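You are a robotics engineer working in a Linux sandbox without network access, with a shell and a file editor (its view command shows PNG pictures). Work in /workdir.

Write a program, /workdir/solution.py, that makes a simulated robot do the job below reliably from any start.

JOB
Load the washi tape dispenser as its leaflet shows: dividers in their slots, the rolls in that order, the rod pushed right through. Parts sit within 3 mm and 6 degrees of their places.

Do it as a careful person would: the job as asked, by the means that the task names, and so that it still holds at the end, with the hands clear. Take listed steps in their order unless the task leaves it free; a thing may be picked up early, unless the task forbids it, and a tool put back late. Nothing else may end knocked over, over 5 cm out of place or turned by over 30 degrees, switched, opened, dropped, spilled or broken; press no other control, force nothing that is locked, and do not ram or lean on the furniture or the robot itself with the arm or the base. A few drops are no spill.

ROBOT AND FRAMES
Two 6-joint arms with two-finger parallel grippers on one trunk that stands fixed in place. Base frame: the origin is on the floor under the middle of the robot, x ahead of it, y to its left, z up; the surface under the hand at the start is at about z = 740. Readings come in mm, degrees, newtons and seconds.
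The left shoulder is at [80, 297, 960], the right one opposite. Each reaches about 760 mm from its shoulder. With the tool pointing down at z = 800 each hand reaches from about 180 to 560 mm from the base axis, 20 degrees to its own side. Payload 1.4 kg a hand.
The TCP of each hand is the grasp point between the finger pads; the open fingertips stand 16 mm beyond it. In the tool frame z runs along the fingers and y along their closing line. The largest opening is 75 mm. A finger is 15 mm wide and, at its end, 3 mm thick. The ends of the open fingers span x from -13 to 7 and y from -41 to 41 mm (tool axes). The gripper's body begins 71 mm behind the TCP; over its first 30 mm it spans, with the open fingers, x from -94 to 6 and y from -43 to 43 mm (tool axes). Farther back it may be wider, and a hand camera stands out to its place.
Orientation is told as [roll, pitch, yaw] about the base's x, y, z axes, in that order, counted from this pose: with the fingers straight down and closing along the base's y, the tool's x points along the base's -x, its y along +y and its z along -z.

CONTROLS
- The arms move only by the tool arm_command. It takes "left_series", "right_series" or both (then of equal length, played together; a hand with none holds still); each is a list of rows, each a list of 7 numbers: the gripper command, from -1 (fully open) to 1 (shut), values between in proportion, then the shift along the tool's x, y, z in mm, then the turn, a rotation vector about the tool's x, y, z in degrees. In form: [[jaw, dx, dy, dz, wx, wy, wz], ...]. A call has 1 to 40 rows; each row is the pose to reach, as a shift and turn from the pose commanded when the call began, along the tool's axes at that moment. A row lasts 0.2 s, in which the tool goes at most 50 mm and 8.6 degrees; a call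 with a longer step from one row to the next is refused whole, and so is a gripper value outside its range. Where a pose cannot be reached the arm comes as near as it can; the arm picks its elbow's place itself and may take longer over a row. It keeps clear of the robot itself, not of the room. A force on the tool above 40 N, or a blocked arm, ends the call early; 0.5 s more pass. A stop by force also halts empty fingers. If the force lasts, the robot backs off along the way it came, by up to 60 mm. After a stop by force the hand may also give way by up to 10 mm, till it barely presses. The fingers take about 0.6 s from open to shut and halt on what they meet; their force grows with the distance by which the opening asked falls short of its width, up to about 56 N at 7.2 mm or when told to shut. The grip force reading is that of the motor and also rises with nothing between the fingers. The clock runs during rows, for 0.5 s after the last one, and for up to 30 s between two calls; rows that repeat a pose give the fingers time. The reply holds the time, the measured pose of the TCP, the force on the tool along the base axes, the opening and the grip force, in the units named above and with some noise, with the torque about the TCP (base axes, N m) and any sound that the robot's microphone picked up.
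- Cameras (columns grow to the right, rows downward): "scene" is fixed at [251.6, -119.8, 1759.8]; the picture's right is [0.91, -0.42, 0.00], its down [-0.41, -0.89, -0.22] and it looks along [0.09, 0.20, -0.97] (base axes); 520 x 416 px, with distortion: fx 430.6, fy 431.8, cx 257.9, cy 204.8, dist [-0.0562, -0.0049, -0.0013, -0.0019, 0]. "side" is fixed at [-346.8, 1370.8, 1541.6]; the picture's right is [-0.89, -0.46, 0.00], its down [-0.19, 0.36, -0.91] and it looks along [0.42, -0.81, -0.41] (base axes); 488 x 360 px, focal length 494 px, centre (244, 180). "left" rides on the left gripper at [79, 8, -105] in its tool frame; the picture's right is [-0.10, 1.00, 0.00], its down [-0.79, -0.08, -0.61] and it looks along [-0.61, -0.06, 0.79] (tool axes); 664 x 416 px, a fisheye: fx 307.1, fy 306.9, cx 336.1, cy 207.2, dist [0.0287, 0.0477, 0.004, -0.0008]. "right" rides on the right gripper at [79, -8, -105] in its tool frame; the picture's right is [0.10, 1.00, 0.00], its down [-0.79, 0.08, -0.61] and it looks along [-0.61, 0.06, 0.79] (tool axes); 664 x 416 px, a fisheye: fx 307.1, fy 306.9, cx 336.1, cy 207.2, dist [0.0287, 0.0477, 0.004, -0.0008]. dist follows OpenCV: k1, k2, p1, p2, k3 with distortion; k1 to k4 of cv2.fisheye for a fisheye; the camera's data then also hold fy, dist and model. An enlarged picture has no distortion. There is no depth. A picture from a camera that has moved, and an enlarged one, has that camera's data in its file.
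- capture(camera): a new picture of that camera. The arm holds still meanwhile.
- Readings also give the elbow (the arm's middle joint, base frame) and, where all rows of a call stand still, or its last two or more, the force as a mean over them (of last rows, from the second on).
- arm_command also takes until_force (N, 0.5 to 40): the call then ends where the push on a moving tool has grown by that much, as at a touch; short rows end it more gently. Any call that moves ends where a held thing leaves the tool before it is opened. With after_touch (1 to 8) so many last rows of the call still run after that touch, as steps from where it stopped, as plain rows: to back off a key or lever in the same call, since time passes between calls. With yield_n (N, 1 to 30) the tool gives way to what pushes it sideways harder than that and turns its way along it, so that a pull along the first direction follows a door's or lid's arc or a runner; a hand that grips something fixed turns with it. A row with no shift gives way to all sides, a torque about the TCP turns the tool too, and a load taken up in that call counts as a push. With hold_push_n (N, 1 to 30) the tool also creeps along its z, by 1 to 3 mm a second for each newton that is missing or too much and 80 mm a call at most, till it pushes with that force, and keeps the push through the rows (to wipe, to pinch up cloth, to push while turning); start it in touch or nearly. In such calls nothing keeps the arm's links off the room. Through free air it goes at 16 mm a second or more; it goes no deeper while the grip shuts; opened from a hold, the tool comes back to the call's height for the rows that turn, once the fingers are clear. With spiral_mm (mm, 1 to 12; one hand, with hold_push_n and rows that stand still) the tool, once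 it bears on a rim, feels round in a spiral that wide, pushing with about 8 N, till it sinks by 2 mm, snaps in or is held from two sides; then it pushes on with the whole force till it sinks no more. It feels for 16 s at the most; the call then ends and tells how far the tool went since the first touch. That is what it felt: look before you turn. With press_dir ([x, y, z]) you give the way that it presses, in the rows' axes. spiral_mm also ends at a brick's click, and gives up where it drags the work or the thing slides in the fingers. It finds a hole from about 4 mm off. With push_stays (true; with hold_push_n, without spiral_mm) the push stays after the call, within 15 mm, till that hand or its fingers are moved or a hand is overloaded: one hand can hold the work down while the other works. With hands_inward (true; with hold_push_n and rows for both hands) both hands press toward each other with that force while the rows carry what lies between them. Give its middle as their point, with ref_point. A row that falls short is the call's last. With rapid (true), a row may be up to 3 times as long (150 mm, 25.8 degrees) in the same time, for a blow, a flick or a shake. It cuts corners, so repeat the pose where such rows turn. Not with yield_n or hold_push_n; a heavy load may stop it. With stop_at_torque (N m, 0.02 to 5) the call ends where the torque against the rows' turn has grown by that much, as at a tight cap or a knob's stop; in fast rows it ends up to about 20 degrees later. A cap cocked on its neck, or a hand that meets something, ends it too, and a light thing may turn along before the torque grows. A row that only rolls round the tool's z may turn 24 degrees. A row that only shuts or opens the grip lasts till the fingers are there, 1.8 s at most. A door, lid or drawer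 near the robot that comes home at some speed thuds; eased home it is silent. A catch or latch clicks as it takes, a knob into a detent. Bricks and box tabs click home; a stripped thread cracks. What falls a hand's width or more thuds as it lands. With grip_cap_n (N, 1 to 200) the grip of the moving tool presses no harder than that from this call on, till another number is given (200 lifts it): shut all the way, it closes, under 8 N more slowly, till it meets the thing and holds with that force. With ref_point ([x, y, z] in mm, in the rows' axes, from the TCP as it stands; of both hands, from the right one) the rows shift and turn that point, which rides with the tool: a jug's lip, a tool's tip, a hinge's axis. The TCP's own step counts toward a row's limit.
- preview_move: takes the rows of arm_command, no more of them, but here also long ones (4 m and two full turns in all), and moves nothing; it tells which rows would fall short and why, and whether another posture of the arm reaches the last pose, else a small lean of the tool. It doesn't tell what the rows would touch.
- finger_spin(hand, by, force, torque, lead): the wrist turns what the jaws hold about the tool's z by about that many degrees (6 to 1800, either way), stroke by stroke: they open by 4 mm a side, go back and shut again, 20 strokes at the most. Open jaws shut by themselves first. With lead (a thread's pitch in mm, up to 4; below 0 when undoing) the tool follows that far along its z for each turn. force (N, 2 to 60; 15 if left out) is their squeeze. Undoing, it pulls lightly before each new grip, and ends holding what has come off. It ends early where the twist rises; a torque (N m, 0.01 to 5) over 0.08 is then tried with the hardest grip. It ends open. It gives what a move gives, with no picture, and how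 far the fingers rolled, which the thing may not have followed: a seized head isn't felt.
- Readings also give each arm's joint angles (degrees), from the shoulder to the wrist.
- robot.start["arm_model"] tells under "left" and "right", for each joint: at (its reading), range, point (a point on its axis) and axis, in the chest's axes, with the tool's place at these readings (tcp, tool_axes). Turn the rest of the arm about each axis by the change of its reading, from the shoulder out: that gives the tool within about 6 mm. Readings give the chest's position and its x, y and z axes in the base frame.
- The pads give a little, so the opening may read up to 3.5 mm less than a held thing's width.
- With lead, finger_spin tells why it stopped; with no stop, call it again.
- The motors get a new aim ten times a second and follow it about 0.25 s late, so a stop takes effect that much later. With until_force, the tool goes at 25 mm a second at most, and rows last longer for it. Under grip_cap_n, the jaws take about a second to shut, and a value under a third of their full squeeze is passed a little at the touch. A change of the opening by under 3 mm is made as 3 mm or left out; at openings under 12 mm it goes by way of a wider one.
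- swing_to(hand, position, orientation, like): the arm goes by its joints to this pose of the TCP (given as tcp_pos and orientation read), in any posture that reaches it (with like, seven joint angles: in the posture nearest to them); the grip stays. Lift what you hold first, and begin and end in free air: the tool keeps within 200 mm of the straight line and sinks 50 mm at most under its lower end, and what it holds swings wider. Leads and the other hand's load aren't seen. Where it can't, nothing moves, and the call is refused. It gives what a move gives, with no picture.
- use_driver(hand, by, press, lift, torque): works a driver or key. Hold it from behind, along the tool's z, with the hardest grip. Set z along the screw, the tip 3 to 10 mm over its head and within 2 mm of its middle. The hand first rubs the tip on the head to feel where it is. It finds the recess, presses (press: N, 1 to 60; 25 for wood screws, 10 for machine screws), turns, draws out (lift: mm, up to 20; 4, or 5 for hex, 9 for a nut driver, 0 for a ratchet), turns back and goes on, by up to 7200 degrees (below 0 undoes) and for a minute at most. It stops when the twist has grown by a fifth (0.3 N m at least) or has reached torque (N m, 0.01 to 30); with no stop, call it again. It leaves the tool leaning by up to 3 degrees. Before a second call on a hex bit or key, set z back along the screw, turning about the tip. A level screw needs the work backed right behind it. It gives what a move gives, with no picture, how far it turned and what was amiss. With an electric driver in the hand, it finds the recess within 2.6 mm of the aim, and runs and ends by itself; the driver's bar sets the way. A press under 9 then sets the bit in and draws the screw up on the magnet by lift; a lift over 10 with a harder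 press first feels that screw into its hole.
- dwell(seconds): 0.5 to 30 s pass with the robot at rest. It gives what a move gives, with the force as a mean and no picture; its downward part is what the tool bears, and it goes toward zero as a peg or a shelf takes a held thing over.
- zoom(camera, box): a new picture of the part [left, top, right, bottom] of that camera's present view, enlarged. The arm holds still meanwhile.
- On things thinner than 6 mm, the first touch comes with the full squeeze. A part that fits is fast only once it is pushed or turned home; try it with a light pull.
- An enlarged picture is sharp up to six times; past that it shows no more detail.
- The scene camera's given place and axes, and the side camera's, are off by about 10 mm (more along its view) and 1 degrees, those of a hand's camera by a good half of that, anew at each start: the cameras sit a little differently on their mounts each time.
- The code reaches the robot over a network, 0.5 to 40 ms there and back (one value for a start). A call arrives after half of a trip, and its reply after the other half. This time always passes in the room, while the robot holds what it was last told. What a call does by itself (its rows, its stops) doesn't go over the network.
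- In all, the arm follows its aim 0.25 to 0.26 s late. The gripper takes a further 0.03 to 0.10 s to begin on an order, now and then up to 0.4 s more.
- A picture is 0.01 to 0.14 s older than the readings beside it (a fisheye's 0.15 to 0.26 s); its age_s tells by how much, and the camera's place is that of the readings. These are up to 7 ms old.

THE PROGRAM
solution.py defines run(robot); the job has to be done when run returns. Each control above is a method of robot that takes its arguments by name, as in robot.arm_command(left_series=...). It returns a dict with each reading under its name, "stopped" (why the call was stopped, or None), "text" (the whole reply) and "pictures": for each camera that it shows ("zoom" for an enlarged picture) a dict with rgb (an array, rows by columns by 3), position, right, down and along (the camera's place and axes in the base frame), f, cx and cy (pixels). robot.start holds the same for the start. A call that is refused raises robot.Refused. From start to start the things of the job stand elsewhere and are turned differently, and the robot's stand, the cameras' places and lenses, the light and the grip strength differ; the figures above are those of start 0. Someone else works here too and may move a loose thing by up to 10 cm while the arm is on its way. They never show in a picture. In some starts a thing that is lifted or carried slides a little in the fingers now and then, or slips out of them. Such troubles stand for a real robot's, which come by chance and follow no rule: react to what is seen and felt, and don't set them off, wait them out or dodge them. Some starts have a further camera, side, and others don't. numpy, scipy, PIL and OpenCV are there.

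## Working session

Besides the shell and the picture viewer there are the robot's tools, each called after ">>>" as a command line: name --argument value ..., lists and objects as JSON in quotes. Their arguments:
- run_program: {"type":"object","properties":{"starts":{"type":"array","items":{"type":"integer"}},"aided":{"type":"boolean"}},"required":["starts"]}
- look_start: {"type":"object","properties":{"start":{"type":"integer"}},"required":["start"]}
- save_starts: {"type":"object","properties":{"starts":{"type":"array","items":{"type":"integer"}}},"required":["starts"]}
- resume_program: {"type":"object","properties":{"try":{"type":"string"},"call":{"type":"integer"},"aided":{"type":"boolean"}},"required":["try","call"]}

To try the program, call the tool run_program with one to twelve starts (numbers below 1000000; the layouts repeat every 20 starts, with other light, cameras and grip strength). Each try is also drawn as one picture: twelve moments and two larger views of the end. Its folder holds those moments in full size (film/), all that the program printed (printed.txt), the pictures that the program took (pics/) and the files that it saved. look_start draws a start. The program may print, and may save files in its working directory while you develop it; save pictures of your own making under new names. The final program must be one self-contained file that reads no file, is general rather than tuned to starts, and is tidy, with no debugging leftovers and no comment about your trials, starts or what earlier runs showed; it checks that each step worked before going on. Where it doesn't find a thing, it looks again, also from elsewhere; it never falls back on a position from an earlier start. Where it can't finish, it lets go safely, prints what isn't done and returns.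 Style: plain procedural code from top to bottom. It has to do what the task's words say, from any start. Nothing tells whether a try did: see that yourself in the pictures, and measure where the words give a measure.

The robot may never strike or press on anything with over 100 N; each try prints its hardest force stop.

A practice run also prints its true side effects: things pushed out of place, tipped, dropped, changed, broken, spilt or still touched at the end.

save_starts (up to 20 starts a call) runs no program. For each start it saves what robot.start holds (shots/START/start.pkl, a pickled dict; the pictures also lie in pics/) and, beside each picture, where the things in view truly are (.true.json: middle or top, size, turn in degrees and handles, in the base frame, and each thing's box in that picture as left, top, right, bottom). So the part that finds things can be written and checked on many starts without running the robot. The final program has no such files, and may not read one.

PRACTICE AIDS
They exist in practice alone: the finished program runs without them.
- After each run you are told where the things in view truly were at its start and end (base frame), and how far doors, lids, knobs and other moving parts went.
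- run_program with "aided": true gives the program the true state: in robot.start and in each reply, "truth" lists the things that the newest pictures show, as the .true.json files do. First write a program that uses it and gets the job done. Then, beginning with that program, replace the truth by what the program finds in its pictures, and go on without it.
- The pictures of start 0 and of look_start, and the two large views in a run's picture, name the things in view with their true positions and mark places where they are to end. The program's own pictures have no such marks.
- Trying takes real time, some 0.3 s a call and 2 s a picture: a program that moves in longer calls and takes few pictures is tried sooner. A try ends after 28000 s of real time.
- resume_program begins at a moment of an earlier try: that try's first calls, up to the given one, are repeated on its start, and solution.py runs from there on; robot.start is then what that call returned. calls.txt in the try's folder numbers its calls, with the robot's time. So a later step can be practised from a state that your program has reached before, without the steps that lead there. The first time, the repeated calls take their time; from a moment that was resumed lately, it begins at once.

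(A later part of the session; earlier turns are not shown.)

```bash
cd /workdir && cat src/30_arm.py src/40_survey.py
```

```text
# ---------------------------------------------------------------- the arms

JOINTS = [0, 1, 3, 4, 5, 6]
WRIST = (0, 0, -166)


def new_rig(robot):
    """All that the program knows while it runs."""
    rig = {"robot": robot, "readings": dict(robot.start), "arms": robot.start["arm_model"],
           "dispenser": None, "seated": [], "braced": False}
    for hand in HANDS:
        lens = robot.start["pictures"][hand]
        rig[hand] = {"lens": lens, "mount": inv(read_pose(rig, hand)) @ camera_pose(lens), "calibrated": False,
                     "gains": white_balance(lens["rgb"]), "jaw": -1.0, "error": np.zeros(6), "held": None}
    return rig


def call(rig, control, **arguments):
    try:
        reply = getattr(rig["robot"], control)(**arguments)
    except rig["robot"].Refused as refusal:
        raise Trouble(f"the robot refused a call ({refusal})")
    rig["readings"].update(reply)
    return reply


def reading(rig, hand, name):
    return np.array(rig["readings"][hand + "_" + name], float)


def read_pose(rig, hand):
    axes = Rotation.from_euler("xyz", reading(rig, hand, "orientation"), degrees=True).as_matrix()
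    return frame(reading(rig, hand, "tcp_pos"), axes @ TOOL_DOWN)


def tool_pose(rig, hand):
    """Where the tool truly is: the reading, corrected by what the camera last saw."""
    read, error = read_pose(rig, hand), rig[hand]["error"]
    return frame(read[:3, 3] + error[:3], rotation(error[3:]) @ read[:3, :3])


def gap(goal, pose):
    """Shift and turn from a pose to a goal, along the base axes."""
    return np.r_[goal[:3, 3] - pose[:3, 3], rotvec(goal[:3, :3] @ pose[:3, :3].T)]


def kinematics(rig, hand, angles):
    """The tool's pose at these joint angles, and its Jacobian (per degree)."""
    model = rig["arms"][hand]
    chain, axes, points = frame(rig["readings"]["chest position"]), [], []
    for joint, angle in zip(JOINTS, angles):
        axis, point = np.array(model["axis"][joint]), np.array(model["point"][joint])
        axes.append(chain[:3, :3] @ axis)
        points.append(apply(chain, point))
        turn = rotation(axis * (angle - model["at"][joint]))
        chain = chain @ frame(point - turn @ point, turn)
    pose = chain @ frame(model["tcp"], np.array(model["tool_axes"]).T)
    return pose, np.vstack([np.radians(np.cross(axes, pose[:3, 3] - np.array(points))).T, np.transpose(axes)])


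def leeway(rig, hand, goal):
    """Degrees that the tightest joint has left at this pose; below 0 where it can't be reached."""
    error = rig[hand]["error"]
    goal = frame(goal[:3, 3] - error[:3], rotation(-error[3:]) @ goal[:3, :3])
    low, high = np.array(rig["arms"][hand]["range"])[JOINTS].T
    angles, scale = np.array([20.0, 35, 85, 50, 90, 0]), np.array([1, 1, 1, 3, 3, 3])
    for _ in range(30):
        pose, jacobian = kinematics(rig, hand, angles)
        miss, jacobian = gap(goal, pose) * scale, jacobian * scale[:, None]
        if norm(miss) < 0.5:
            return min((angles - low).min(), (high - angles).min(), (angles[2] - 20) / 2)
        change = np.linalg.solve(jacobian.T @ jacobian + 0.02 * np.eye(6), jacobian.T @ miss)
        angles = angles + change * min(1, 25 / np.abs(change).max())
    return -10 - norm(miss)


def play(rig, hand, changes, **options):
    """Run rows given as shifts and turns along the base axes."""
    axes = read_pose(rig, hand)[:3, :3]
    rows = [[rig[hand]["jaw"], *map(float, np.r_[change[:3] @ axes, change[3:] @ axes])] for change in changes]
    reply = call(rig, "arm_command", **{hand + "_series": rows}, **options)
    log("NOTE", hand, reply["stopped"], rig["readings"]["time_s"]) if reply["stopped"] else 0  #dev
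    return reply


def move(rig, hand, goal, pace=30.0, **options):
    """Go straight to a pose, by at most pace mm a row."""
    change = gap(goal, tool_pose(rig, hand))
    count = int(min(38, max(1, np.ceil(norm(change[:3]) / pace), np.ceil(norm(change[3:]) / 7))))
    reply = play(rig, hand, [change * min(1, (i + 1) / count) for i in range(count + 1)], **options)
    if reply["stopped"] and not options:
        raise Trouble(reply["stopped"])


def lift(rig, hand, height, pace=20.0):
    move(rig, hand, shifted(tool_pose(rig, hand), (0, 0, height)), pace)


def travel(rig, hand, goal):
    """Go to a pose by way of a height that clears everything on the board."""
    here = tool_pose(rig, hand)
    height = BOARD_Z + 125
    if here[2, 3] < height - 10 and norm((goal - here)[:2, 3]) > 15:
        lift(rig, hand, height - here[2, 3])
    move(rig, hand, shifted(goal, (0, 0, max(0, height - goal[2, 3]))), 35)
    if goal[2, 3] < height:
        move(rig, hand, goal)


def set_jaws(rig, hand, width, **options):
    rig[hand]["jaw"] = float(np.clip(1 - width / 37.5, -1, 1))
    play(rig, hand, [np.zeros(6)] * 3, **options)


def press(rig, hand, changes, force):
    """Run rows given in the dispenser's axes while pressing down with a steady force."""
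    axes = rig["dispenser"][:3, :3]
    changes = [np.r_[axes @ change[:3], axes @ change[3:]] for change in changes]
    play(rig, hand, changes, hold_push_n=force, press_dir=[-float(value) for value in read_pose(rig, hand)[2, :3]])


def zigzag(axis, amplitude, count):
    """Rows that go to one side, to the other and back."""
    phases = 2 * np.pi * np.arange(1, count + 1) / count
    return np.outer(amplitude * 2 / np.pi * np.arcsin(np.sin(phases)), np.eye(6)[axis])


def ramp(change, count, rise):
    """Rows that make a change within the first rise of them, and keep it."""
    return np.outer(np.minimum(1, np.arange(1, count + 1) / rise), change)


# ---------------------------------------------------------------- looking with a hand

def held_pose(rig, hand):
    return tool_pose(rig, hand) @ rig[hand]["grip"]


def in_dispenser(rig, pose):
    return twist(inv(rig["dispenser"]) @ pose)


def seated_screens(rig, but=None):
    return [(part["shape"], rig["dispenser"] @ part["place"]) for part in rig["seated"] if part is not but]


def screens_for(rig, part=None):
    """All known things that may hide a part, or else the dispenser."""
    screens = [(hand_shape(float(reading(rig, hand, "width"))), tool_pose(rig, hand)) for hand in HANDS]
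    screens += [(rig[hand]["held"]["shape"], held_pose(rig, hand)) for hand in HANDS if rig[hand]["held"]]
    return screens + seated_screens(rig, part) + ([(DISPENSER, rig["dispenser"])] if part else [])


def look(rig, hand, points, margin):
    """An enlarged picture from a hand's camera that holds these points."""
    pose, lens = tool_pose(rig, hand) @ rig[hand]["mount"], rig[hand]["lens"]
    size = np.array(lens["rgb"].shape[1::-1])
    pixels = np.clip(project(lens, apply(inv(pose), points)), 0, size)
    half = np.clip(np.ptp(pixels, axis=0).max() / 2 + margin, 50, size.min() / 2 - 1)
    middle = np.clip((pixels.min(0) + pixels.max(0)) / 2, half, size - half)
    box = [int(edge) for edge in (*(middle - half), *(middle + half))]
    return make_view(call(rig, "zoom", camera=hand, box=box)["pictures"]["zoom"], pose)


def calibrate_mount(rig, hand):
    """Find where the camera sits on the hand from the outline of the open fingers."""
    tool = tool_pose(rig, hand)
    fingers = dict(hand_shape(float(reading(rig, hand, "width"))), opaque=False)
    view = look(rig, hand, apply(tool, box_corners([5], (-50, 50), (16, -30))), 20)
    trials = swings(view, tool, [0], np.arange(0.88, 1.13, 0.02))
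    found, share = locate([view], fingers, tool, (8, 8, 8, 0.5, 0.5, 0.5), [], trials, 16)
    log("mount", hand, share, twist(inv(tool) @ found))  #dev
    if share > 0.55:
        rig[hand].update(mount=inv(found) @ view["pose"], calibrated=True)


def dispenser_points(pose):
    return apply(pose, box_corners((-50, 36), (-65, 65), (10, WALL_TOP)))


def fit_dispenser(view, guess, screens, span):
    """The dispenser's pose in a view, within span mm of the guess, and how well it fits."""
    spread = (20, 20, 20, 6, 6, 6)
    if span <= 10:
        return locate([view], DISPENSER, guess, spread, screens, swings(view, guess, (-1.5, 0, 1.5), (0.98, 1, 1.02)), span, 2)
    trials = swings(view, guess, range(-8, 9, 2), (0.92, 0.96, 1, 1.04, 1.08))
    pose, _ = locate([view], DISPENSER, guess, spread, screens, trials, span)
    middle = apply(pose, (0, 0, 30))
    tilts = [frame(middle) @ step(rx=rx, ry=ry) @ frame(-middle) @ pose for rx in (-4, 0, 4) for ry in (-4, 0, 4)]
    return locate([view], DISPENSER, pose, spread, screens, tilts, 8, 3)


def watch(rig, hand, span, points=np.zeros((0, 3))):
    """A view of the dispenser and of these points, with the hand's pose and the view's corrected by it."""
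    known = rig["dispenser"]
    for span in (span, 40):
        view = look(rig, hand, np.vstack([dispenser_points(known), points]), 25 if span > 10 else 5)
        found, share = fit_dispenser(view, known, screens_for(rig), span)
        view["share"] = share  #dev
        pose = known @ inv(found) @ view["pose"]
        error = gap(pose @ inv(rig[hand]["mount"]), read_pose(rig, hand))
        log("   watch", hand, share, twist(inv(known) @ found).round(1), "err", error.round(1)) if share < 0.5 or span > 10 or norm(found[:3, 3] - known[:3, 3]) > 3 else 0  #dev
        if share > 0.42 and norm(error[:3]) < 45 and norm(error[3:]) < 20:
            view["pose"], rig[hand]["error"] = pose, error
            return view
        draw(view, [(DISPENSER, found)], "nodisp")  #dev
    raise Trouble("the dispenser is not where it was")


def outward(hand):
    return 1 if hand == "left" else -1


def take_post(rig, hand):
    """Put a hand where its camera sees the dispenser from the side."""
    side = outward(hand)
    if not rig[hand]["held"]:
        rig[hand]["jaw"] = -1.0
    travel(rig, hand, rig["dispenser"] @ frame((-40, side * 200, 190), tool_axes(-70 * side, 10, -30 * side)))
    watch(rig, hand, 40)


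# ---------------------------------------------------------------- finding things by their colours

def white_balance(rgb):
    """Gains that make the gripper's body, at the foot of a hand's picture, grey."""
    rows, columns = rgb.shape[:2]
    body = rgb[int(0.89 * rows):int(0.975 * rows), int(0.36 * columns):int(0.65 * columns)].reshape(-1, 3) + 1.0
    tint = body[body.sum(1) <= np.percentile(body.sum(1), 70)].mean(0)
    return tint.mean() / tint


def colour_masks(rgb, gains):
    balanced = cv2.GaussianBlur((rgb * gains / 255).astype(np.float32), (0, 0), 0.8)
    hue, saturation, value = cv2.split(cv2.cvtColor(balanced, cv2.COLOR_RGB2HSV))
    masks = {name: ((hue - low) % 360 < high - low) & (saturation > least) & (value > 0.08)
             for name, (low, high, least) in COLOURS.items()}
    bright = np.median(value[masks["board"]]) if masks["board"].any() else 0.5
    masks["dark wood"] = masks["wood"] & (value < 0.8 * bright)
    masks["pale"] = ~masks["board"] & (saturation < 0.24) & (value > 0.6 * bright)
    masks["paper"] = (saturation < 0.15) & (value > 0.3)
    return masks


def blobs(mask, closing, opening):
    """The mask's patches as arrays of rows and columns, the largest first."""
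    mask = cv2.morphologyEx(mask.astype(np.uint8), cv2.MORPH_CLOSE, np.ones((closing, closing)))
    count, labels, stats, _ = cv2.connectedComponentsWithStats(cv2.morphologyEx(mask, cv2.MORPH_OPEN, np.ones((opening, opening))))
    largest = 1 + np.argsort(-stats[1:, cv2.CC_STAT_AREA])[:8]
    return [np.argwhere(labels == label) for label in largest]


def hull_mask(points, size):
    outline = cv2.convexHull(np.clip(points, -5000, 5000).astype(np.int32))
    return cv2.fillConvexPoly(np.zeros(size, np.uint8), outline, 1) > 0


def map_board(rig, hand, height):
    """A new picture laid onto a level plane over the board: its points and their colour masks."""
    picture = call(rig, "capture", camera=hand)["pictures"][hand]
    xs, ys = np.meshgrid(np.arange(100, 760, 2.5), np.arange(-600, 600, 2.5), indexing="ij")
    grid = np.dstack([xs, ys, np.full_like(xs, BOARD_Z + height)])
    local = apply(inv(tool_pose(rig, hand) @ rig[hand]["mount"]), grid)
    pixels = np.where(local[..., 2:] > 20, project(picture, local), -9).astype(np.float32)
    flat = cv2.remap(picture["rgb"], pixels, None, cv2.INTER_LINEAR)
    masks = colour_masks(flat, rig[hand]["gains"])
    pieces = blobs(masks["board"], 1, 7)
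    pieces = [piece[:, ::-1] for piece in pieces if len(piece) > len(pieces[0]) / 5]
    masks["on board"] = hull_mask(np.vstack(pieces), xs.shape) if pieces else np.ones(xs.shape, bool)
    save_map(flat, masks, picture)  #dev
    return grid, masks


def square_up(rig):
    """Shift and turn the dispenser's pose till both wrists lie where their joints say."""
    read, seen = (np.array([apply(pose(rig, hand), WRIST) for hand in HANDS]) * (1, 1, 0) for pose in (read_pose, tool_pose))
    yaw = np.degrees(np.cross(seen[0] - seen[1], read[0] - read[1])[2] / norm(read[0] - read[1]) ** 2)
    change = frame(read.mean(0)) @ step(rz=yaw) @ frame(-seen.mean(0))
    rig["dispenser"] = change @ rig["dispenser"]
    for hand in HANDS:
        rig[hand]["error"] = gap(change @ tool_pose(rig, hand), read_pose(rig, hand))
    log("NOTE dispenser", twist(rig["dispenser"]).round(1), rig["left"]["error"].round(1), rig["right"]["error"].round(1))  #dev


def spot_dispenser(rig, hand):
    """Try the pale patches on the board for the dispenser. Gives whether it was found."""
    grid, masks = map_board(rig, hand, 25)
    for patch in blobs(masks["pale"] & masks["on board"], 5, 9)[:2]:
        middle = grid[tuple(patch.T)].mean(0) - (0, 0, 25)
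        view = look(rig, hand, dispenser_points(frame(middle)), 40)
        for yaw in (0, 16, -16, 32, -32):
            rig["dispenser"] = frame(middle) @ step(rz=yaw) @ step(14)
            found, share = fit_dispenser(view, rig["dispenser"], screens_for(rig), 50)
            log("spot", hand, middle, yaw, share, twist(found))  #dev
            if share > 0.48:
                draw(view, [(DISPENSER, found)], "spot")  #dev
                rig["dispenser"] = step(*found[:2, 3], BOARD_Z, rz=twist(found)[5])
                tool = rig["dispenser"] @ inv(found) @ tool_pose(rig, hand)
                rig[hand]["error"] = gap(tool, read_pose(rig, hand))
                return True
    return False


def find_dispenser(rig):
    """Look over the table from one pair of places after another, then sight the dispenser from both sides."""
    rig["dispenser"] = rig["dispenser"] if rig["seated"] else frame()
    for x, y, z, lean in ((280, 260, 960, 0), (380, 230, 960, 8), (300, 130, 990, 10), (420, 140, 980, 20), (330, 340, 960, 10)):
        for hand in HANDS:
            travel(rig, hand, frame((x, outward(hand) * y, z), tool_axes(0, lean)))
            if not rig[hand]["calibrated"]:
                calibrate_mount(rig, hand)
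        if all(rig[hand]["calibrated"] for hand in HANDS) and any(spot_dispenser(rig, hand) for hand in HANDS):
            for hand in HANDS:
                take_post(rig, hand)
            return square_up(rig)
    raise Trouble("the dispenser is not to be found")


def roll_colour(rig, hand, view, pose):
    masks = colour_masks(view["lens"]["rgb"], rig[hand]["gains"])
    inside = hull_mask(project(view["lens"], apply(inv(view["pose"]) @ pose, ROLL["points"])), masks["pink"].shape)
    return max(ROLL_COLOURS, key=lambda colour: (masks[colour] & inside).sum())


def fit_standing(view, part, middle, screens, span):
    """The best fit of a part that stands on the board, turned any way, within span mm of a point."""
    eye, shape, slid = view["pose"][:3, 3], part["shape"], []
    for yaw in range(-part["turns"] // 2, part["turns"] // 2, part["yaw step"]):
        trial = frame(middle) @ step(rz=yaw) @ frame(-np.array(part["middle"]))
        match, pose = best_shift(view, shape, trial, screens, span)
        sight = pose[:3, 3] - eye
        slid.append((match, frame(eye + sight * (trial[2, 3] - eye[2]) / sight[2], trial[:3, :3])))
    starts = [pose for _, pose in sorted(slid, key=lambda fit: -fit[0])[:4]]
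    return max((refine([view], shape, pose, pose, (8, 8, 2, 0.3, 0.01, 8), screens) for pose in starts), key=lambda fit: fit[1])


def spot_part(rig, hand, part):
    """Try the patches of a part's colour outside the dispenser. Gives whether the part was found."""
    grid, masks = map_board(rig, hand, part["height"])
    eye = (tool_pose(rig, hand) @ rig[hand]["mount"])[:3, 3]
    rays = apply(rig["dispenser"], box_corners((-66, 38), (-68, 68), (0, 60))) - eye
    shadow = (eye + rays * (grid[0, 0, 2] - eye[2]) / rays[:, 2:] - grid[0, 0]) / 2.5
    near = cv2.dilate(masks["on board"].astype(np.uint8), np.ones((1 if part["colour"] == "wood" else 25,) * 2)) > 0
    fits = []
    for patch in blobs(masks[part["colour"]] & near & ~hull_mask(shadow[:, 1::-1], near.shape), 3, 2)[:3]:
        points = grid[tuple(patch.T)]
        middle = (points.min(0) + points.max(0)) / 2
        radius = norm(points - middle, axis=1).max()
        if 0.4 * part["radius"] < radius < part["radius"] + 70:
            span = max(12, radius - part["radius"] + 12)
            view = look(rig, hand, middle + np.array(box_corners(*[(-radius, radius)] * 2, (0,))), 15)
            pose, share = fit_standing(view, part, middle, screens_for(rig, part), span)
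            log("spot", part["name"], hand, radius, share, in_dispenser(rig, pose))  #dev
            draw(view, [(part["shape"], pose)], "spot", screens_for(rig, part))  #dev
            if share > 0.45 and (part["shape"] is not ROLL or roll_colour(rig, hand, view, pose) == part["colour"]):
                fits.append((share, pose))
    if fits:
        part["place"] = inv(rig["dispenser"]) @ max(fits, key=lambda fit: fit[0])[1]
    return bool(fits)


def find_part(rig, part):
    """Look for a loose part with one hand and then the other, from one place after another."""
    for x, y, z, lean in ((-65, 200, 205, 0), (0, 260, 205, 10), (-90, 120, 205, 0), (-60, 320, 190, 0)):
        for hand in (part["hand"], OTHER[part["hand"]]):
            take_post(rig, OTHER[hand])
            rig[hand]["jaw"] = -1.0
            lookout = rig["dispenser"] @ frame((x, outward(hand) * y, z), tool_axes(0, lean))
            travel(rig, hand, shifted(lookout, (max(0, 280 - lookout[0, 3]), 0, 0)))
            watch(rig, hand, 30)
            if spot_part(rig, hand, part):
                return
    raise Trouble("the " + part["name"] + " is not to be found")


def cover(pixels, middle, radius):
    """The share of a disc that these pixels fill."""
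    return (norm(pixels - middle, axis=1) < radius).sum() / (np.pi * radius ** 2)


def drawn_order(masks):
    """The colours of the largest row of four drawn rolls that has a knob at one end, that end last."""
    patches = [[(len(patch), *patch.mean(0)) for patch in blobs(masks[colour], 3, 2)[:6]] for colour in ROLL_COLOURS]
    wood, paper, rows = np.argwhere(masks["wood"]), np.argwhere(masks["paper"]), []
    for four in itertools.product(*patches):
        areas, points = np.array(four)[:, 0], np.array(four)[:, 1:]
        along, across = ((points - points.mean(0)) @ np.linalg.svd(points - points.mean(0))[2].T).T
        order, pitch = np.argsort(along), np.ptp(along) / 3
        if max(np.abs(np.diff(along[order]) - pitch).max(), np.abs(across).max()) > pitch / 4 or areas.min() < pitch ** 2 / 3:
            continue
        ends = points[order[[0, 3]]]
        knobs = [cover(wood, spot, 0.35 * pitch) for spot in ends + 0.42 * (ends - ends[::-1])]
        log("row", [ROLL_COLOURS[k] for k in order], areas, pitch, np.array(knobs), cover(paper, points.mean(0), 4 * pitch))  #dev
        if max(knobs) > max(0.25, 3 * min(knobs)) and cover(paper, points.mean(0), 4 * pitch) > 0.35:
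            rows.append((areas.sum(), [ROLL_COLOURS[k] for k in (order if knobs[1] > knobs[0] else order[::-1])]))
    return max(rows)[1] if rows else None


def read_leaflet(rig):
    """The rolls' colours from the blind end to the knob, as the leaflet behind the board shows them."""
    for y, lean in ((-60, 45), (-160, 45), (40, 45), (-60, 35), (-260, 45), (140, 45)):
        hand = "right" if y < 0 else "left"
        take_post(rig, OTHER[hand])
        travel(rig, hand, rig["dispenser"] @ frame((-10, y, 190), tool_axes(0, lean)))
        rgb = call(rig, "capture", camera=hand)["pictures"][hand]["rgb"]
        order = drawn_order(colour_masks(rgb, rig[hand]["gains"]))
        log("NOTE order", order)  #dev
        if order:
            return order
    raise Trouble("the leaflet is not to be read")
```

```bash
cd /workdir && cat src/50_parts.py src/60_main.py; cat dbg.py mk.sh lg sm
```

```text
# ---------------------------------------------------------------- holding and steering a part

def new_divider():
    return {"name": "divider", "shape": DIVIDER, "hand": "right", "colour": "dark wood", "place": None,
            "middle": (0, 0, 24), "height": 24, "radius": 28, "turns": 180, "yaw step": 10,
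            "thickness": 4, "opening": 22, "squeeze": 45, "aim": (2.5, 1.2, 2), "sway": (1.5, 1.5, 3),
            "play": (3, 0.7, 3, 1, 4, 1), "pivot": (0, 1, 0), "lead": (0, 0, 0)}


def new_roll(colour):
    return {"name": colour + " roll", "shape": ROLL, "hand": "left", "colour": colour, "place": None,
            "middle": (0, 0, 0), "height": 23, "radius": 25, "turns": 180, "yaw step": 10,
            "thickness": 20, "opening": 38, "squeeze": 20, "aim": (2.5, 2, 1.3), "sway": (1.5, 0.01, 3),
            "play": (3, 1, 3, 1.5, 0.01, 1.5), "pivot": (0, 0, 0), "lead": (0, 0, 0)}


def new_rod():
    return {"name": "rod", "shape": ROD, "hand": "right", "colour": "wood", "place": None, "depth": None,
            "middle": (0, 52.5, 0), "height": 18, "radius": 72, "turns": 360, "yaw step": 4,
            "thickness": 24, "opening": 36, "squeeze": 45, "aim": (1.5, 2, 1.5), "sway": (1.5, 0.01, 3),
            "play": (1, 3, 3, 4, 0.01, 2), "pivot": (1, 0, 0), "lead": (0, ROD_LENGTH, 0)}


def check_hold(rig, hand):
    part = rig[hand]["held"]
    if not 0.55 * part["thickness"] < reading(rig, hand, "width") < part["thickness"] + 5:
        raise Trouble("the " + part["name"] + " is not in the fingers")


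def sight_held(rig, hand, span=4, holes=()):
    """Fit a hand and its load to both hands' pictures, the load's axis passing the holes at these y.

    Gives the load's twist in the dispenser's frame.
    """
    check_hold(rig, hand)
    part, tool, grip = rig[hand]["held"], tool_pose(rig, hand), rig[hand]["grip"]
    shape, dispenser, seated = part["shape"], rig["dispenser"], seated_screens(rig)
    points = apply(tool @ grip, shape["points"])
    side = watch(rig, OTHER[hand], 5, points)
    own = look(rig, hand, np.vstack([dispenser_points(dispenser), points]), 25 if span > 10 else 5)
    fingers = hand_shape(float(reading(rig, hand, "width")))

    def load_pose(state):
        return tool @ step(*state[:6]) @ grip @ step(*state[6:])

    def scene(state):
        moved, pose = tool @ step(*state[:6]), load_pose(state)
        view, screens = dict(own, pose=moved @ rig[hand]["mount"]), seated + [(fingers, moved)]
        return [(view, DISPENSER, dispenser, screens + [(shape, pose)]),
                (view, shape, pose, screens + [(DISPENSER, dispenser)]),
                (side, shape, pose, screens + [(DISPENSER, dispenser)])]

    def ties(state):
        middles = apply(inv(load_pose(state)) @ dispenser, np.reshape([(0, y, AXIS_Z) for y in holes], (-1, 3)))
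        return middles[:, ::2].ravel() / 0.06

    def best_fit(starts, slack):
        spread = np.r_[[span / 2] * 3, [span / 5] * 3, np.multiply(part["play"], slack)]
        fits = [adjust(scene, start, spread, ties) for start in starts]
        return max(fits, key=lambda fit: sum(share_of([count]) for count in fit[1]))

    def state_of(moved):
        return np.r_[twist(inv(tool) @ moved), np.zeros(6)]

    sightings = scene(np.zeros(12))
    by_own = dispenser @ inv(fit_dispenser(own, dispenser, sightings[0][3], span)[0]) @ tool
    by_side = best_shift(*sightings[2], span)[1] @ inv(grip)
    state, counts = best_fit([state_of(start) for start in (tool, by_own, by_side)], 1)
    if any(share_of([count]) < 0.42 and count[1] > 40 for count in counts[1:]):
        starts = [state]
        for start in (tool, by_own):
            view, _, guess, screens = scene(state_of(start))[1]
            trials = [guess @ step(0, 0, 0, *np.multiply(part["pivot"], turn)) for turn in range(-24, 25, 6)]
            pose, _ = locate([side, view], shape, guess, np.multiply(part["play"], 4), screens, trials, 15, 3)
            starts.append(np.r_[twist(inv(tool) @ start), twist(inv(guess) @ pose)])
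        state, counts = best_fit(starts, 4)
    found = load_pose(state)  #dev
    log("held", part["name"], side["share"], np.array([share_of([c]) for c in counts]), in_dispenser(rig, found @ frame(part["lead"])), "dT", state[:6].round(1), "dG", state[6:].round(1), "F", reading(rig, hand, "contact_force"), rig["readings"]["time_s"], _N[0] + 1)  #dev
    for k in (1, 2): draw(scene(state)[k][0], [(shape, found), (DISPENSER, dispenser)], "held", scene(state)[k][3] + [(shape, found)])  #dev
    if share_of(counts[1:]) < 0.3:
        raise Trouble("the " + part["name"] + " is not to be seen in the fingers")
    rig[hand]["error"] = gap(tool @ step(*state[:6]), read_pose(rig, hand))
    rig[hand]["grip"] = grip @ step(*state[6:])
    return in_dispenser(rig, held_pose(rig, hand))


def carry(rig, hand, place, pace=20.0):
    """Bring the held part to a pose given in the dispenser's frame."""
    move(rig, hand, rig["dispenser"] @ place @ inv(rig[hand]["grip"]), pace)
    check_hold(rig, hand)


def steer(rig, hand, place, tolerance, tries=5):
    """Carry and look until the held part's leading point is at its place within the tolerances."""
    lead = frame(rig[hand]["held"]["lead"])
    for _ in range(tries):
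        carry(rig, hand, place, 8)
        found = sight_held(rig, hand)
        if (np.abs(twist(step(*found) @ lead) - twist(place @ lead)) < tolerance).all():
            break
    return found


def sight_loose(rig, hand, part, span):
    """Find a loose part near where it was last seen, in this hand's own reckoning. Gives its pose."""
    guess = rig["dispenser"] @ part["place"]
    view = look(rig, hand, apply(guess, part["shape"]["points"]), 14 + 1.5 * span)
    screens = screens_for(rig, part)
    trials = swings(view, guess, (-4, 0, 4), (0.92, 0.96, 1, 1.04, 1.08)) if span > 6 else [guess]
    pose, share = locate([view], part["shape"], guess, (span, span, span, *part["sway"]), screens, trials, span)
    log("loose", part["name"], share, twist(inv(guess) @ pose), _N[0] + 1)  #dev
    draw(view, [(part["shape"], pose)], "loose", screens)  #dev
    if share < 0.42 or (part["shape"] is ROLL and roll_colour(rig, hand, view, pose) != part["colour"]):
        raise Trouble("the " + part["name"] + " is not where it was")
    part["place"] = inv(rig["dispenser"]) @ pose
    return pose


def grip_part(rig, hand, part, grasp):
    grip = inv(tool_pose(rig, hand)) @ rig["dispenser"] @ part["place"]
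    grip[1, 3] = inv(grasp)[1, 3]
    set_jaws(rig, hand, 0, grip_cap_n=part["squeeze"])
    log("closed", reading(rig, hand, "width"), reading(rig, hand, "grip_force"), rig["readings"]["time_s"])  #dev
    rig[hand].update(held=part, grip=grip)
    check_hold(rig, hand)


def pick(rig, hand, part, grasp):
    """Come down on a part under the camera's eye, grip it and lift it clear."""
    rig[hand]["jaw"] = 1 - part["opening"] / 37.5
    travel(rig, hand, shifted(rig["dispenser"] @ part["place"] @ grasp, (0, 0, 50)))
    pose = sight_loose(rig, hand, part, 20)
    move(rig, hand, shifted(pose @ grasp, (0, 0, 26)), 12)
    pose = sight_loose(rig, hand, part, 5)
    for _ in range(5):
        move(rig, hand, pose @ grasp, 9)
        pose = sight_loose(rig, hand, part, 4)
        miss = np.abs(inv(pose) @ tool_pose(rig, hand) - grasp)[:3, 3]
        if (miss < part["aim"]).all():
            break
    if miss.max() > 5:
        raise Trouble("the fingers do not get round the " + part["name"])
    grip_part(rig, hand, part, grasp)
    lift(rig, hand, 24, 8)
    check_hold(rig, hand)
    lift(rig, hand, 48)


def fetch(rig, part, grasps, places, enough):
    """Have a part in a hand, by the first grasp that leaves the joints enough room. Gives the hand."""
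    for hand in HANDS:
        if rig[hand]["held"] is part:
            return hand
    if part["place"] is None:
        find_part(rig, part)
    hand = "left" if part["place"][1, 3] > 0 and part["shape"] is not ROD else "right"
    poses = [rig["dispenser"] @ place for place in [part["place"], shifted(part["place"], (0, 0, 70))] + places]
    rooms = [min(leeway(rig, hand, pose @ grasp) for pose in poses) for grasp in grasps]
    log("rooms", np.array(rooms).round())  #dev
    if max(rooms) < -3:
        raise Trouble("the " + part["name"] + " is out of reach")
    take_post(rig, OTHER[hand])
    pick(rig, hand, part, grasps[int(np.argmax(np.minimum(rooms, enough)))])
    return hand


def let_go(rig, hand, width):
    rig[hand]["held"]["place"] = inv(rig["dispenser"]) @ held_pose(rig, hand)
    rig[hand]["held"] = None
    set_jaws(rig, hand, width)


def confirm_seat(rig, part, place, tolerance):
    """See with both hands that a part has come to rest at its place."""
    guess = rig["dispenser"] @ place
    views = [watch(rig, hand, 6, apply(guess, part["shape"]["points"])) for hand in HANDS]
    trials = [shifted(guess, (0, 0, up)) for up in (0, 8, 16)]
    pose, share = locate(views, part["shape"], guess, (2, 3, 6, *part["sway"]), screens_for(rig, part), trials, 8)
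    log("RESULT", part["name"], share, in_dispenser(rig, pose) - twist(place))  #dev
    for view in views: draw(view, [(part["shape"], pose), (DISPENSER, rig["dispenser"])], "seated", screens_for(rig, part) + [(part["shape"], pose)])  #dev
    part["place"] = inv(rig["dispenser"]) @ pose if share > 0.33 else None
    if share <= 0.33 or (np.abs(twist(part["place"]) - twist(place)) > tolerance).any():
        raise Trouble("the " + part["name"] + " does not sit at its place")
    rig["seated"].append(part)


# ---------------------------------------------------------------- dividers and rolls

LEANS = (25, 30, 35, 40, 45, 15, 5)


def set_divider(rig, part, y):
    """Feel one lower corner into the slot, then the other, and press the divider down."""
    grasps = [frame((2, 0, 41), tool_axes(0, lean)) for lean in LEANS]
    hand = fetch(rig, part, grasps, [step(0, y, SLOT_FLOOR), step(0, y, 72)], 18)
    carry(rig, hand, step(0, y, 72))
    sight_held(rig, hand, 15)
    steer(rig, hand, step(-2.5, y, 60, ry=5), (3, 2, 3, 1.5, 2, 1.5))
    for attempt in range(4):
        found = steer(rig, hand, step(-2.7, y, 31, ry=5), (1.8, 2, 2, 1, 1.5, 0.8))
        sweep = zigzag(1, np.copysign(5 + attempt, y - found[1]), 30)
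        press(rig, hand, np.vstack([np.zeros((6, 6)), sweep]), 2)
        found = sight_held(rig, hand)
        if 21.5 < found[2] < SLOT_TOP:
            press(rig, hand, ramp([3.5 - found[0], 0, 0, 0, 0, 0], 20, 8) + zigzag(1, 3 + attempt, 20), 2)
            found = sight_held(rig, hand)
        if found[2] < 21.5:
            break
    else:
        raise Trouble("the divider does not find its slot")
    for force in (3, 5, 8, 14, 22):
        upright = step(0, y, found[2]) @ inv(rig[hand]["grip"])
        change = gap(upright, inv(rig["dispenser"]) @ tool_pose(rig, hand)) * (1, 1, 0, 1, 1, 1)
        press(rig, hand, ramp(change, 16, 7) + zigzag(1, 2, 16), force)
        found = sight_held(rig, hand)
        if found[2] < SLOT_FLOOR + 0.9:
            break
    if found[2] > SLOT_FLOOR + 2:
        raise Trouble("the divider does not go down its slot")
    let_go(rig, hand, 15)
    lift(rig, hand, 45, 10)
    confirm_seat(rig, part, step(0, y, SLOT_FLOOR), (2.5, 2.5, 2, 5, 5, 5))


def set_roll(rig, part, y):
    """Hold a roll by its rim, lower it between the dividers, and let it settle."""
    grasps = [frame((0, 0, 12), tool_axes(0, lean)) @ step(-3, 0, -16) for lean in LEANS]
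    hand = fetch(rig, part, grasps, [step(0, y, 45), step(0, y, 95)], 18)
    carry(rig, hand, step(0, y, 95))
    sight_held(rig, hand, 15)
    steer(rig, hand, step(0, y, 84), (2, 1, 2.5, 1.2, 90, 1.2))
    carry(rig, hand, step(0, y, 70), 4)
    sight_held(rig, hand)
    tips = apply(inv(rig[hand]["grip"]), box_corners((-8.3, 6), (0,), (16,)))
    low = max(AXIS_Z + 1, WALL_TOP + 2 - tips[:, 2].min())
    steer(rig, hand, step(0, y, low + 5), (2, 2, 2.5, 2, 90, 2))
    found = steer(rig, hand, step(0, y, low), (2, 2, 1.5, 2, 90, 2), 2)
    if found[2] > low + 6 or abs(found[1] - y) > 4:
        raise Trouble("the " + part["name"] + " does not go down between the dividers")
    let_go(rig, hand, 26)
    lift(rig, hand, 40, 10)
    confirm_seat(rig, part, step(0, y, 37), (3, 3.5, 3, 6, 90, 6))


# ---------------------------------------------------------------- the rod

def rod_at(depth, spin=0.0):
    """The rod's pose with its tip this far past the outside of the near wall."""
    return step(0, depth - WALL_Y - ROD_LENGTH, AXIS_Z, ry=spin)


def knob_grasp(lean, spin):
    return step(ry=spin) @ frame((0, -12, -5.5), tool_axes(90, 0, lean)) @ step(1, 0, -16)


def easiest_spin(rig, grasp, depths):
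    """The turn about the rod's axis that leaves the joints most room at these depths."""
    upright = np.degrees(np.arctan2(grasp[0, 2], -grasp[2, 2]))
    return max((upright + turn for turn in (0, -12, 12, -24)), key=lambda spin: min(
        20, *(leeway(rig, "right", rig["dispenser"] @ rod_at(depth, spin) @ grasp) for depth in depths)))


def brace(rig):
    """Hook the left fingertips over the far wall and lean on it, so that the dispenser can't slide or tip."""
    tips = [rig["dispenser"] @ frame((0, 64.5, WALL_TOP - 1), tool_axes(0, lean, -25)) @ step(z=-16) for lean in (10, 20, 30)]
    tip = max(tips, key=lambda pose: min(20, leeway(rig, "left", pose)))
    rig["left"]["jaw"] = 1 - 6.5 / 37.5
    travel(rig, "left", tip @ step(z=-45))
    watch(rig, "left", 30)
    for back in (18, 7, 7, 7, 7):
        move(rig, "left", tip @ step(z=-back), 10)
        watch(rig, "left", 5)
        if norm(twist(inv(tip) @ tool_pose(rig, "left"))[:3] + (0, 0, 7)) < 1.5:
            break
    rig["braced"] = True
    play(rig, "left", np.zeros((18, 6)), hold_push_n=25, push_stays=True)
    watch(rig, "left", 10)
    log("braced", twist(inv(tip) @ tool_pose(rig, "left")), reading(rig, "left", "contact_force"))  #dev
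    if reading(rig, "left", "contact_force")[2] < 10 or norm(gap(tip, tool_pose(rig, "left"))[:3]) > 9:
        raise Trouble("the left hand has no hold on the dispenser")


def unbrace(rig):
    if rig["braced"]:
        rig["braced"] = False
        move(rig, "left", tool_pose(rig, "left") @ step(z=-50), 6)


def held_depth(rig, part):
    holes = [y for y in (-62, -PITCH, 0, PITCH) if y + 3 < (part["depth"] or 0) - WALL_Y]
    depth = sight_held(rig, "right", 6 if holes else 4, holes)[1] + WALL_Y + ROD_LENGTH
    part["depth"] = depth if depth > 5 else None
    return depth


def push_rod(rig, part, spin, goal, extra, most):
    """Push the rod to a depth and by some extra strokes, but with no more than most newtons at the mouth.

    The wrist bends under the load, so each stroke also sets the hand straight and gives way
    to side forces. In the end the load is taken off the arm.
    """
    depth, gain = held_depth(rig, part), 0.0
    line = rig["dispenser"] @ rod_at(0, spin)
    axes, way, knob = (line @ inv(rig["right"]["grip"]))[:3, :3], line[:3, 1], (0, -10, 0)
    start, sent = tool_pose(rig, "right"), np.zeros(6)
    try:
        for _ in range(50):
            straight = frame(apply(line, knob) - axes @ apply(rig["right"]["grip"], knob), axes)
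            change, force = gap(straight, tool_pose(rig, "right")), reading(rig, "right", "contact_force")
            change -= np.clip(change, -0.3, 0.3)
            if part["depth"]:
                change[:3] += 0.6 * (force - np.clip(force, -3, 3))
            change[:3] += way * (np.clip(min(2 * gain, goal - depth), 7, 14) - way @ change[:3])
            sent += change
            if play(rig, "right", ramp(change, 7, 6))["stopped"]:
                start, sent = None, None
                raise Trouble("the push on the rod was stopped")
            gain = held_depth(rig, part) - depth
            depth += gain
            push = -way @ reading(rig, "right", "contact_force")
            log("  push", depth, push, reading(rig, "left", "contact_force"))  #dev
            extra -= depth >= goal
            if extra < 0 or push > (most if depth < 2.5 else 32):
                break
    finally:
        if start is not None:
            play(rig, "right", ramp(gap(tool_pose(rig, "right"), start) - sent, 12, 11))
    return depth


def sight_rod(rig, part, span):
    """See with the right hand how deep the rod lies, within span mm of what is known."""
    poses = [rig["dispenser"] @ rod_at(min(ROD_LENGTH, part["depth"] + off)) for off in range(-span, span + 1, 3)]
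    view = watch(rig, "right", 10, apply(poses[0], box_corners((-12, 12), (-20,), (-12, 12))))
    screens = screens_for(rig, part)
    fits = [refine([view], ROD, pose, pose, (0.15, 3, 0.15, 0.1, 0.01, 0.1), screens) for pose in poses]
    pose, share = max(fits, key=lambda fit: fit[1])
    log("rod", share, in_dispenser(rig, pose @ step(0, ROD_LENGTH + WALL_Y)), _N[0] + 1)  #dev
    draw(view, [(ROD, pose), (DISPENSER, rig["dispenser"])], "rod", screens + [(ROD, pose)])  #dev
    if share < 0.3:
        raise Trouble("the rod is not to be seen in the dispenser")
    part["depth"] = in_dispenser(rig, pose)[1] + WALL_Y + ROD_LENGTH


def start_rod(rig, part):
    """Take the rod by its knob, leaning so that the camera sees its tip, and push it half way in."""
    grasps = [knob_grasp(lean, spin) for lean in (25, 20, 15, 10) for spin in (0, 12, -12, 24)]
    fetch(rig, part, grasps, [], 7)
    spin = easiest_spin(rig, inv(rig["right"]["grip"]), (-20, 90))
    carry(rig, "right", shifted(rod_at(-22, spin), (0, 0, 50)))
    sight_held(rig, "right", 25)
    steer(rig, "right", rod_at(-12, spin), (2, 3, 2, 1.5, 90, 1.5))
    brace(rig)
    for x, z, most in ((0, 0, 16), (0, 0, 22), (0, -2, 22), (0, 2, 22), (0, 0, 30), (1.5, 0, 30), (-1.5, 0, 30)):
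        steer(rig, "right", shifted(rod_at(-3, spin), (x, 0, z)), (1, 1.8, 1, 1.5, 90, 1.5), 7)
        if push_rod(rig, part, spin, 70, 0, most) > 5:
            return let_go(rig, "right", 40)
        carry(rig, "right", rod_at(-8, spin), 4)
        sight_held(rig, "right")
    raise Trouble("the rod does not find its hole")


def set_rod(rig, part, _):
    """Start the rod, take a new grip that clears the wall, and push the rod home."""
    if part["depth"] is None:
        start_rod(rig, part)
    grasp = knob_grasp(35, 0)
    spin = easiest_spin(rig, grasp, (part["depth"], ROD_LENGTH))
    if not rig["braced"]:
        rig["right"]["jaw"] = 1 - 40 / 37.5
        travel(rig, "right", rig["dispenser"] @ rod_at(part["depth"], spin) @ grasp @ step(z=-40))
        watch(rig, "right", 30)
        sight_rod(rig, part, 30)
        brace(rig)
    for _ in range(4):
        move(rig, "right", rig["dispenser"] @ rod_at(part["depth"], spin) @ grasp, 6)
        sight_rod(rig, part, 9)
        part["place"] = rod_at(part["depth"], spin)
        if norm(gap(rig["dispenser"] @ part["place"] @ grasp, tool_pose(rig, "right"))[:3]) < 2:
            break
    grip_part(rig, "right", part, grasp)
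    push_rod(rig, part, spin, ROD_LENGTH - 1.5, 2, 32)
    let_go(rig, "right", 44)
    move(rig, "right", tool_pose(rig, "right") @ step(z=-30), 8)
    unbrace(rig)
    sight_rod(rig, part, 15)
    log("RESULT rod", part["depth"])  #dev
    if part["depth"] < ROD_LENGTH - 1.8:
        raise Trouble("the rod is not right through")
    part["place"] = rod_at(part["depth"])
    rig["seated"].append(part)


# ---------------------------------------------------------------- the job

def back_off(rig):
    """Get both hands up and away after a step has failed. A part that is still held stays in its hand."""
    for hand in HANDS[::-1]:
        part, width = rig[hand]["held"], float(reading(rig, hand, "width"))
        if part and part.get("depth"):
            let_go(rig, hand, 44)
        elif part and not 0.55 * part["thickness"] < width < part["thickness"] + 5:
            rig[hand]["held"], part["place"] = None, None
            set_jaws(rig, hand, max(width + 8, part["opening"]))
        elif part and part["shape"] is ROD:
            play(rig, hand, ramp(np.r_[-15 * rig["dispenser"][:3, 1], 0, 0, 0], 6, 5))
        rise = max(10, BOARD_Z + 160 - tool_pose(rig, hand)[2, 3])
        play(rig, hand, ramp([0, 0, rise, 0, 0, 0], 14, 13))
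    rig["braced"] = False


def persist(rig, work, part, y):
    """Set a part; after a failure, get clear, look at the table anew and try again."""
    for attempt in range(5):
        try:
            if attempt:
                find_dispenser(rig)
            return work(rig, part, y)
        except Trouble as trouble:
            print(f"Setting the {part['name']} failed: {trouble}.")
            log("TROUBLE", trouble, rig["readings"]["time_s"], rig["robot"].n)  #dev
            if part["place"] is not None and norm(part["place"][:2, 3]) > 70:
                part["place"] = None
            back_off(rig)
    raise Trouble("the " + part["name"] + " could not be set")


def put_down(rig, hand):
    """Lower a held part onto the free board in front of the dispenser, and let go of it there."""
    spot = rig["dispenser"] @ step(-110, outward(hand) * 150, rig[hand]["held"]["height"]) @ frame(-np.array(rig[hand]["held"]["middle"]))
    goal = spot @ inv(rig[hand]["grip"])
    travel(rig, hand, shifted(goal, (0, 0, 30)))
    move(rig, hand, shifted(goal, (0, 0, -30)), 4, until_force=6)
    let_go(rig, hand, 50)
    lift(rig, hand, 120)


def run(robot):
    robot = Counted(robot)  #dev
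    rig = new_rig(robot)
    undone = ["reading the leaflet", "the dividers", "the rolls", "the rod"]
    try:
        find_dispenser(rig)
        order = read_leaflet(rig)
        undone.pop(0)
        for y in (PITCH, 0, -PITCH):
            persist(rig, set_divider, new_divider(), y)
        undone.pop(0)
        checkpoint(rig, "div")  #dev
        for colour, bay in zip(order, (1.5, 0.5, -0.5, -1.5)):
            persist(rig, set_roll, new_roll(colour), bay * PITCH)
        undone.pop(0)
        checkpoint(rig, "rolls")  #dev
        persist(rig, set_rod, new_rod(), 0)
        print("Done: the dispenser holds its dividers, the rolls", ", ".join(order), "and the rod.")
    except Trouble as trouble:
        print(f"Stopped, as {trouble}. Not done: {', '.join(undone)}.")
    for hand in HANDS:
        try:
            if rig[hand]["held"]:
                put_down(rig, hand)
            rig[hand]["jaw"] = -1.0
            lift(rig, hand, max(0, BOARD_Z + 180 - tool_pose(rig, hand)[2, 3]))
        except Trouble as trouble:
            print(f"The {hand} hand could not get clear: {trouble}.")
# ---- development only
import time as _time
_LOG=[]
def log(*a):
    s=' '.join(np.array2string(x,precision=2,suppress_small=True,max_line_width=200) if isinstance(x,np.ndarray) else (f'{x:.2f}' if isinstance(x,(float,np.floating)) else str(x)) for x in a)
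    with open('log.txt','a') as f: f.write(s+'\n')
_N=[0]
def draw(view,items,name,screens=()):
    im=view['lens']['rgb'][:,:,::-1].copy()
    for (shape,pose),col in zip(items,[(0,0,255),(0,255,0),(255,0,255),(0,255,255)]*3):
        p,w=visible_edges(view,shape,pose,[s for s in screens if s[0] is not shape])
        if len(p):
            for u,v in edge_pixels(view,pose,p,w)[0]: cv2.circle(im,(int(u*16),int(v*16)),14,col,-1,shift=4)
    _N[0]+=1; cv2.imwrite(f'o{_N[0]:03d}_{name}.jpg',im,[1,88])
def truth(robot,name):
    t=robot.start['truth']
    t=t['things'] if isinstance(t,dict) else t
    return [x for x in t if name in x['name']]
import pickle as _pickle
class Counted:
    def __init__(s,robot,n=0): s.r=robot; s.n=n; s.start=robot.start; s.Refused=robot.Refused
    def __getattr__(s,name):
        f=getattr(s.r,name)
        def g(**k):
            s.n+=1
            return f(**k)
        return g
def checkpoint(rig,name):
    d={k:v for k,v in rig.items() if k!='robot'}; d['n']=rig['robot'].n
    d['readings']={k:v for k,v in d['readings'].items() if k!='pictures'}
    _pickle.dump(d,open(f'cp_{name}.pkl','wb')); log('checkpoint',name,rig['robot'].n)
def restore(robot,path):
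    d=_pickle.load(open('/workdir/runs/'+path,'rb')); d['robot']=Counted(robot,d['n']); return d
def save_map(flat,masks,picture):
    im=flat.copy()//3
    for k,c in (('on board',(40,40,40)),('board',(0,90,110)),('pale',(255,255,255)),('wood',(200,120,0)),('dark wood',(120,60,0)),('pink',(255,0,255)),('yellow',(255,255,0)),('green',(0,255,0)),('blue',(0,0,255))): im[masks[k]&(masks['on board']|(k in ROLL_COLOURS))]=c
    _N[0]+=1; cv2.imwrite(f'o{_N[0]:03d}_map.jpg',np.vstack([flat,im])[:,:,::-1],[1,88])
#!/bin/bash
cd /workdir; cat src/*.py dbg.py "$@" > solution.py; python3 -c "import solution"
#!/bin/bash
d=$(ls -d /workdir/runs/*_start$1 | tail -1); echo $d; sed 's/  */ /g; s/\[ /[/g; s/ \]/]/g' $d/log.txt
#!/bin/bash
# summary of the latest runs' logs
for s in "$@"; do d=$(ls -d /workdir/runs/*_start$s | tail -1); echo "== $d"; grep -E "^(RESULT|braced|TROUBLE|NOTE)" $d/log.txt | sed 's/  */ /g; s/\[ /[/g; s/ \]/]/g' | cut -c1-150; grep "  push" $d/log.txt | awk '{printf "%d:%d ", $2, $3} END {print ""}'; done
```

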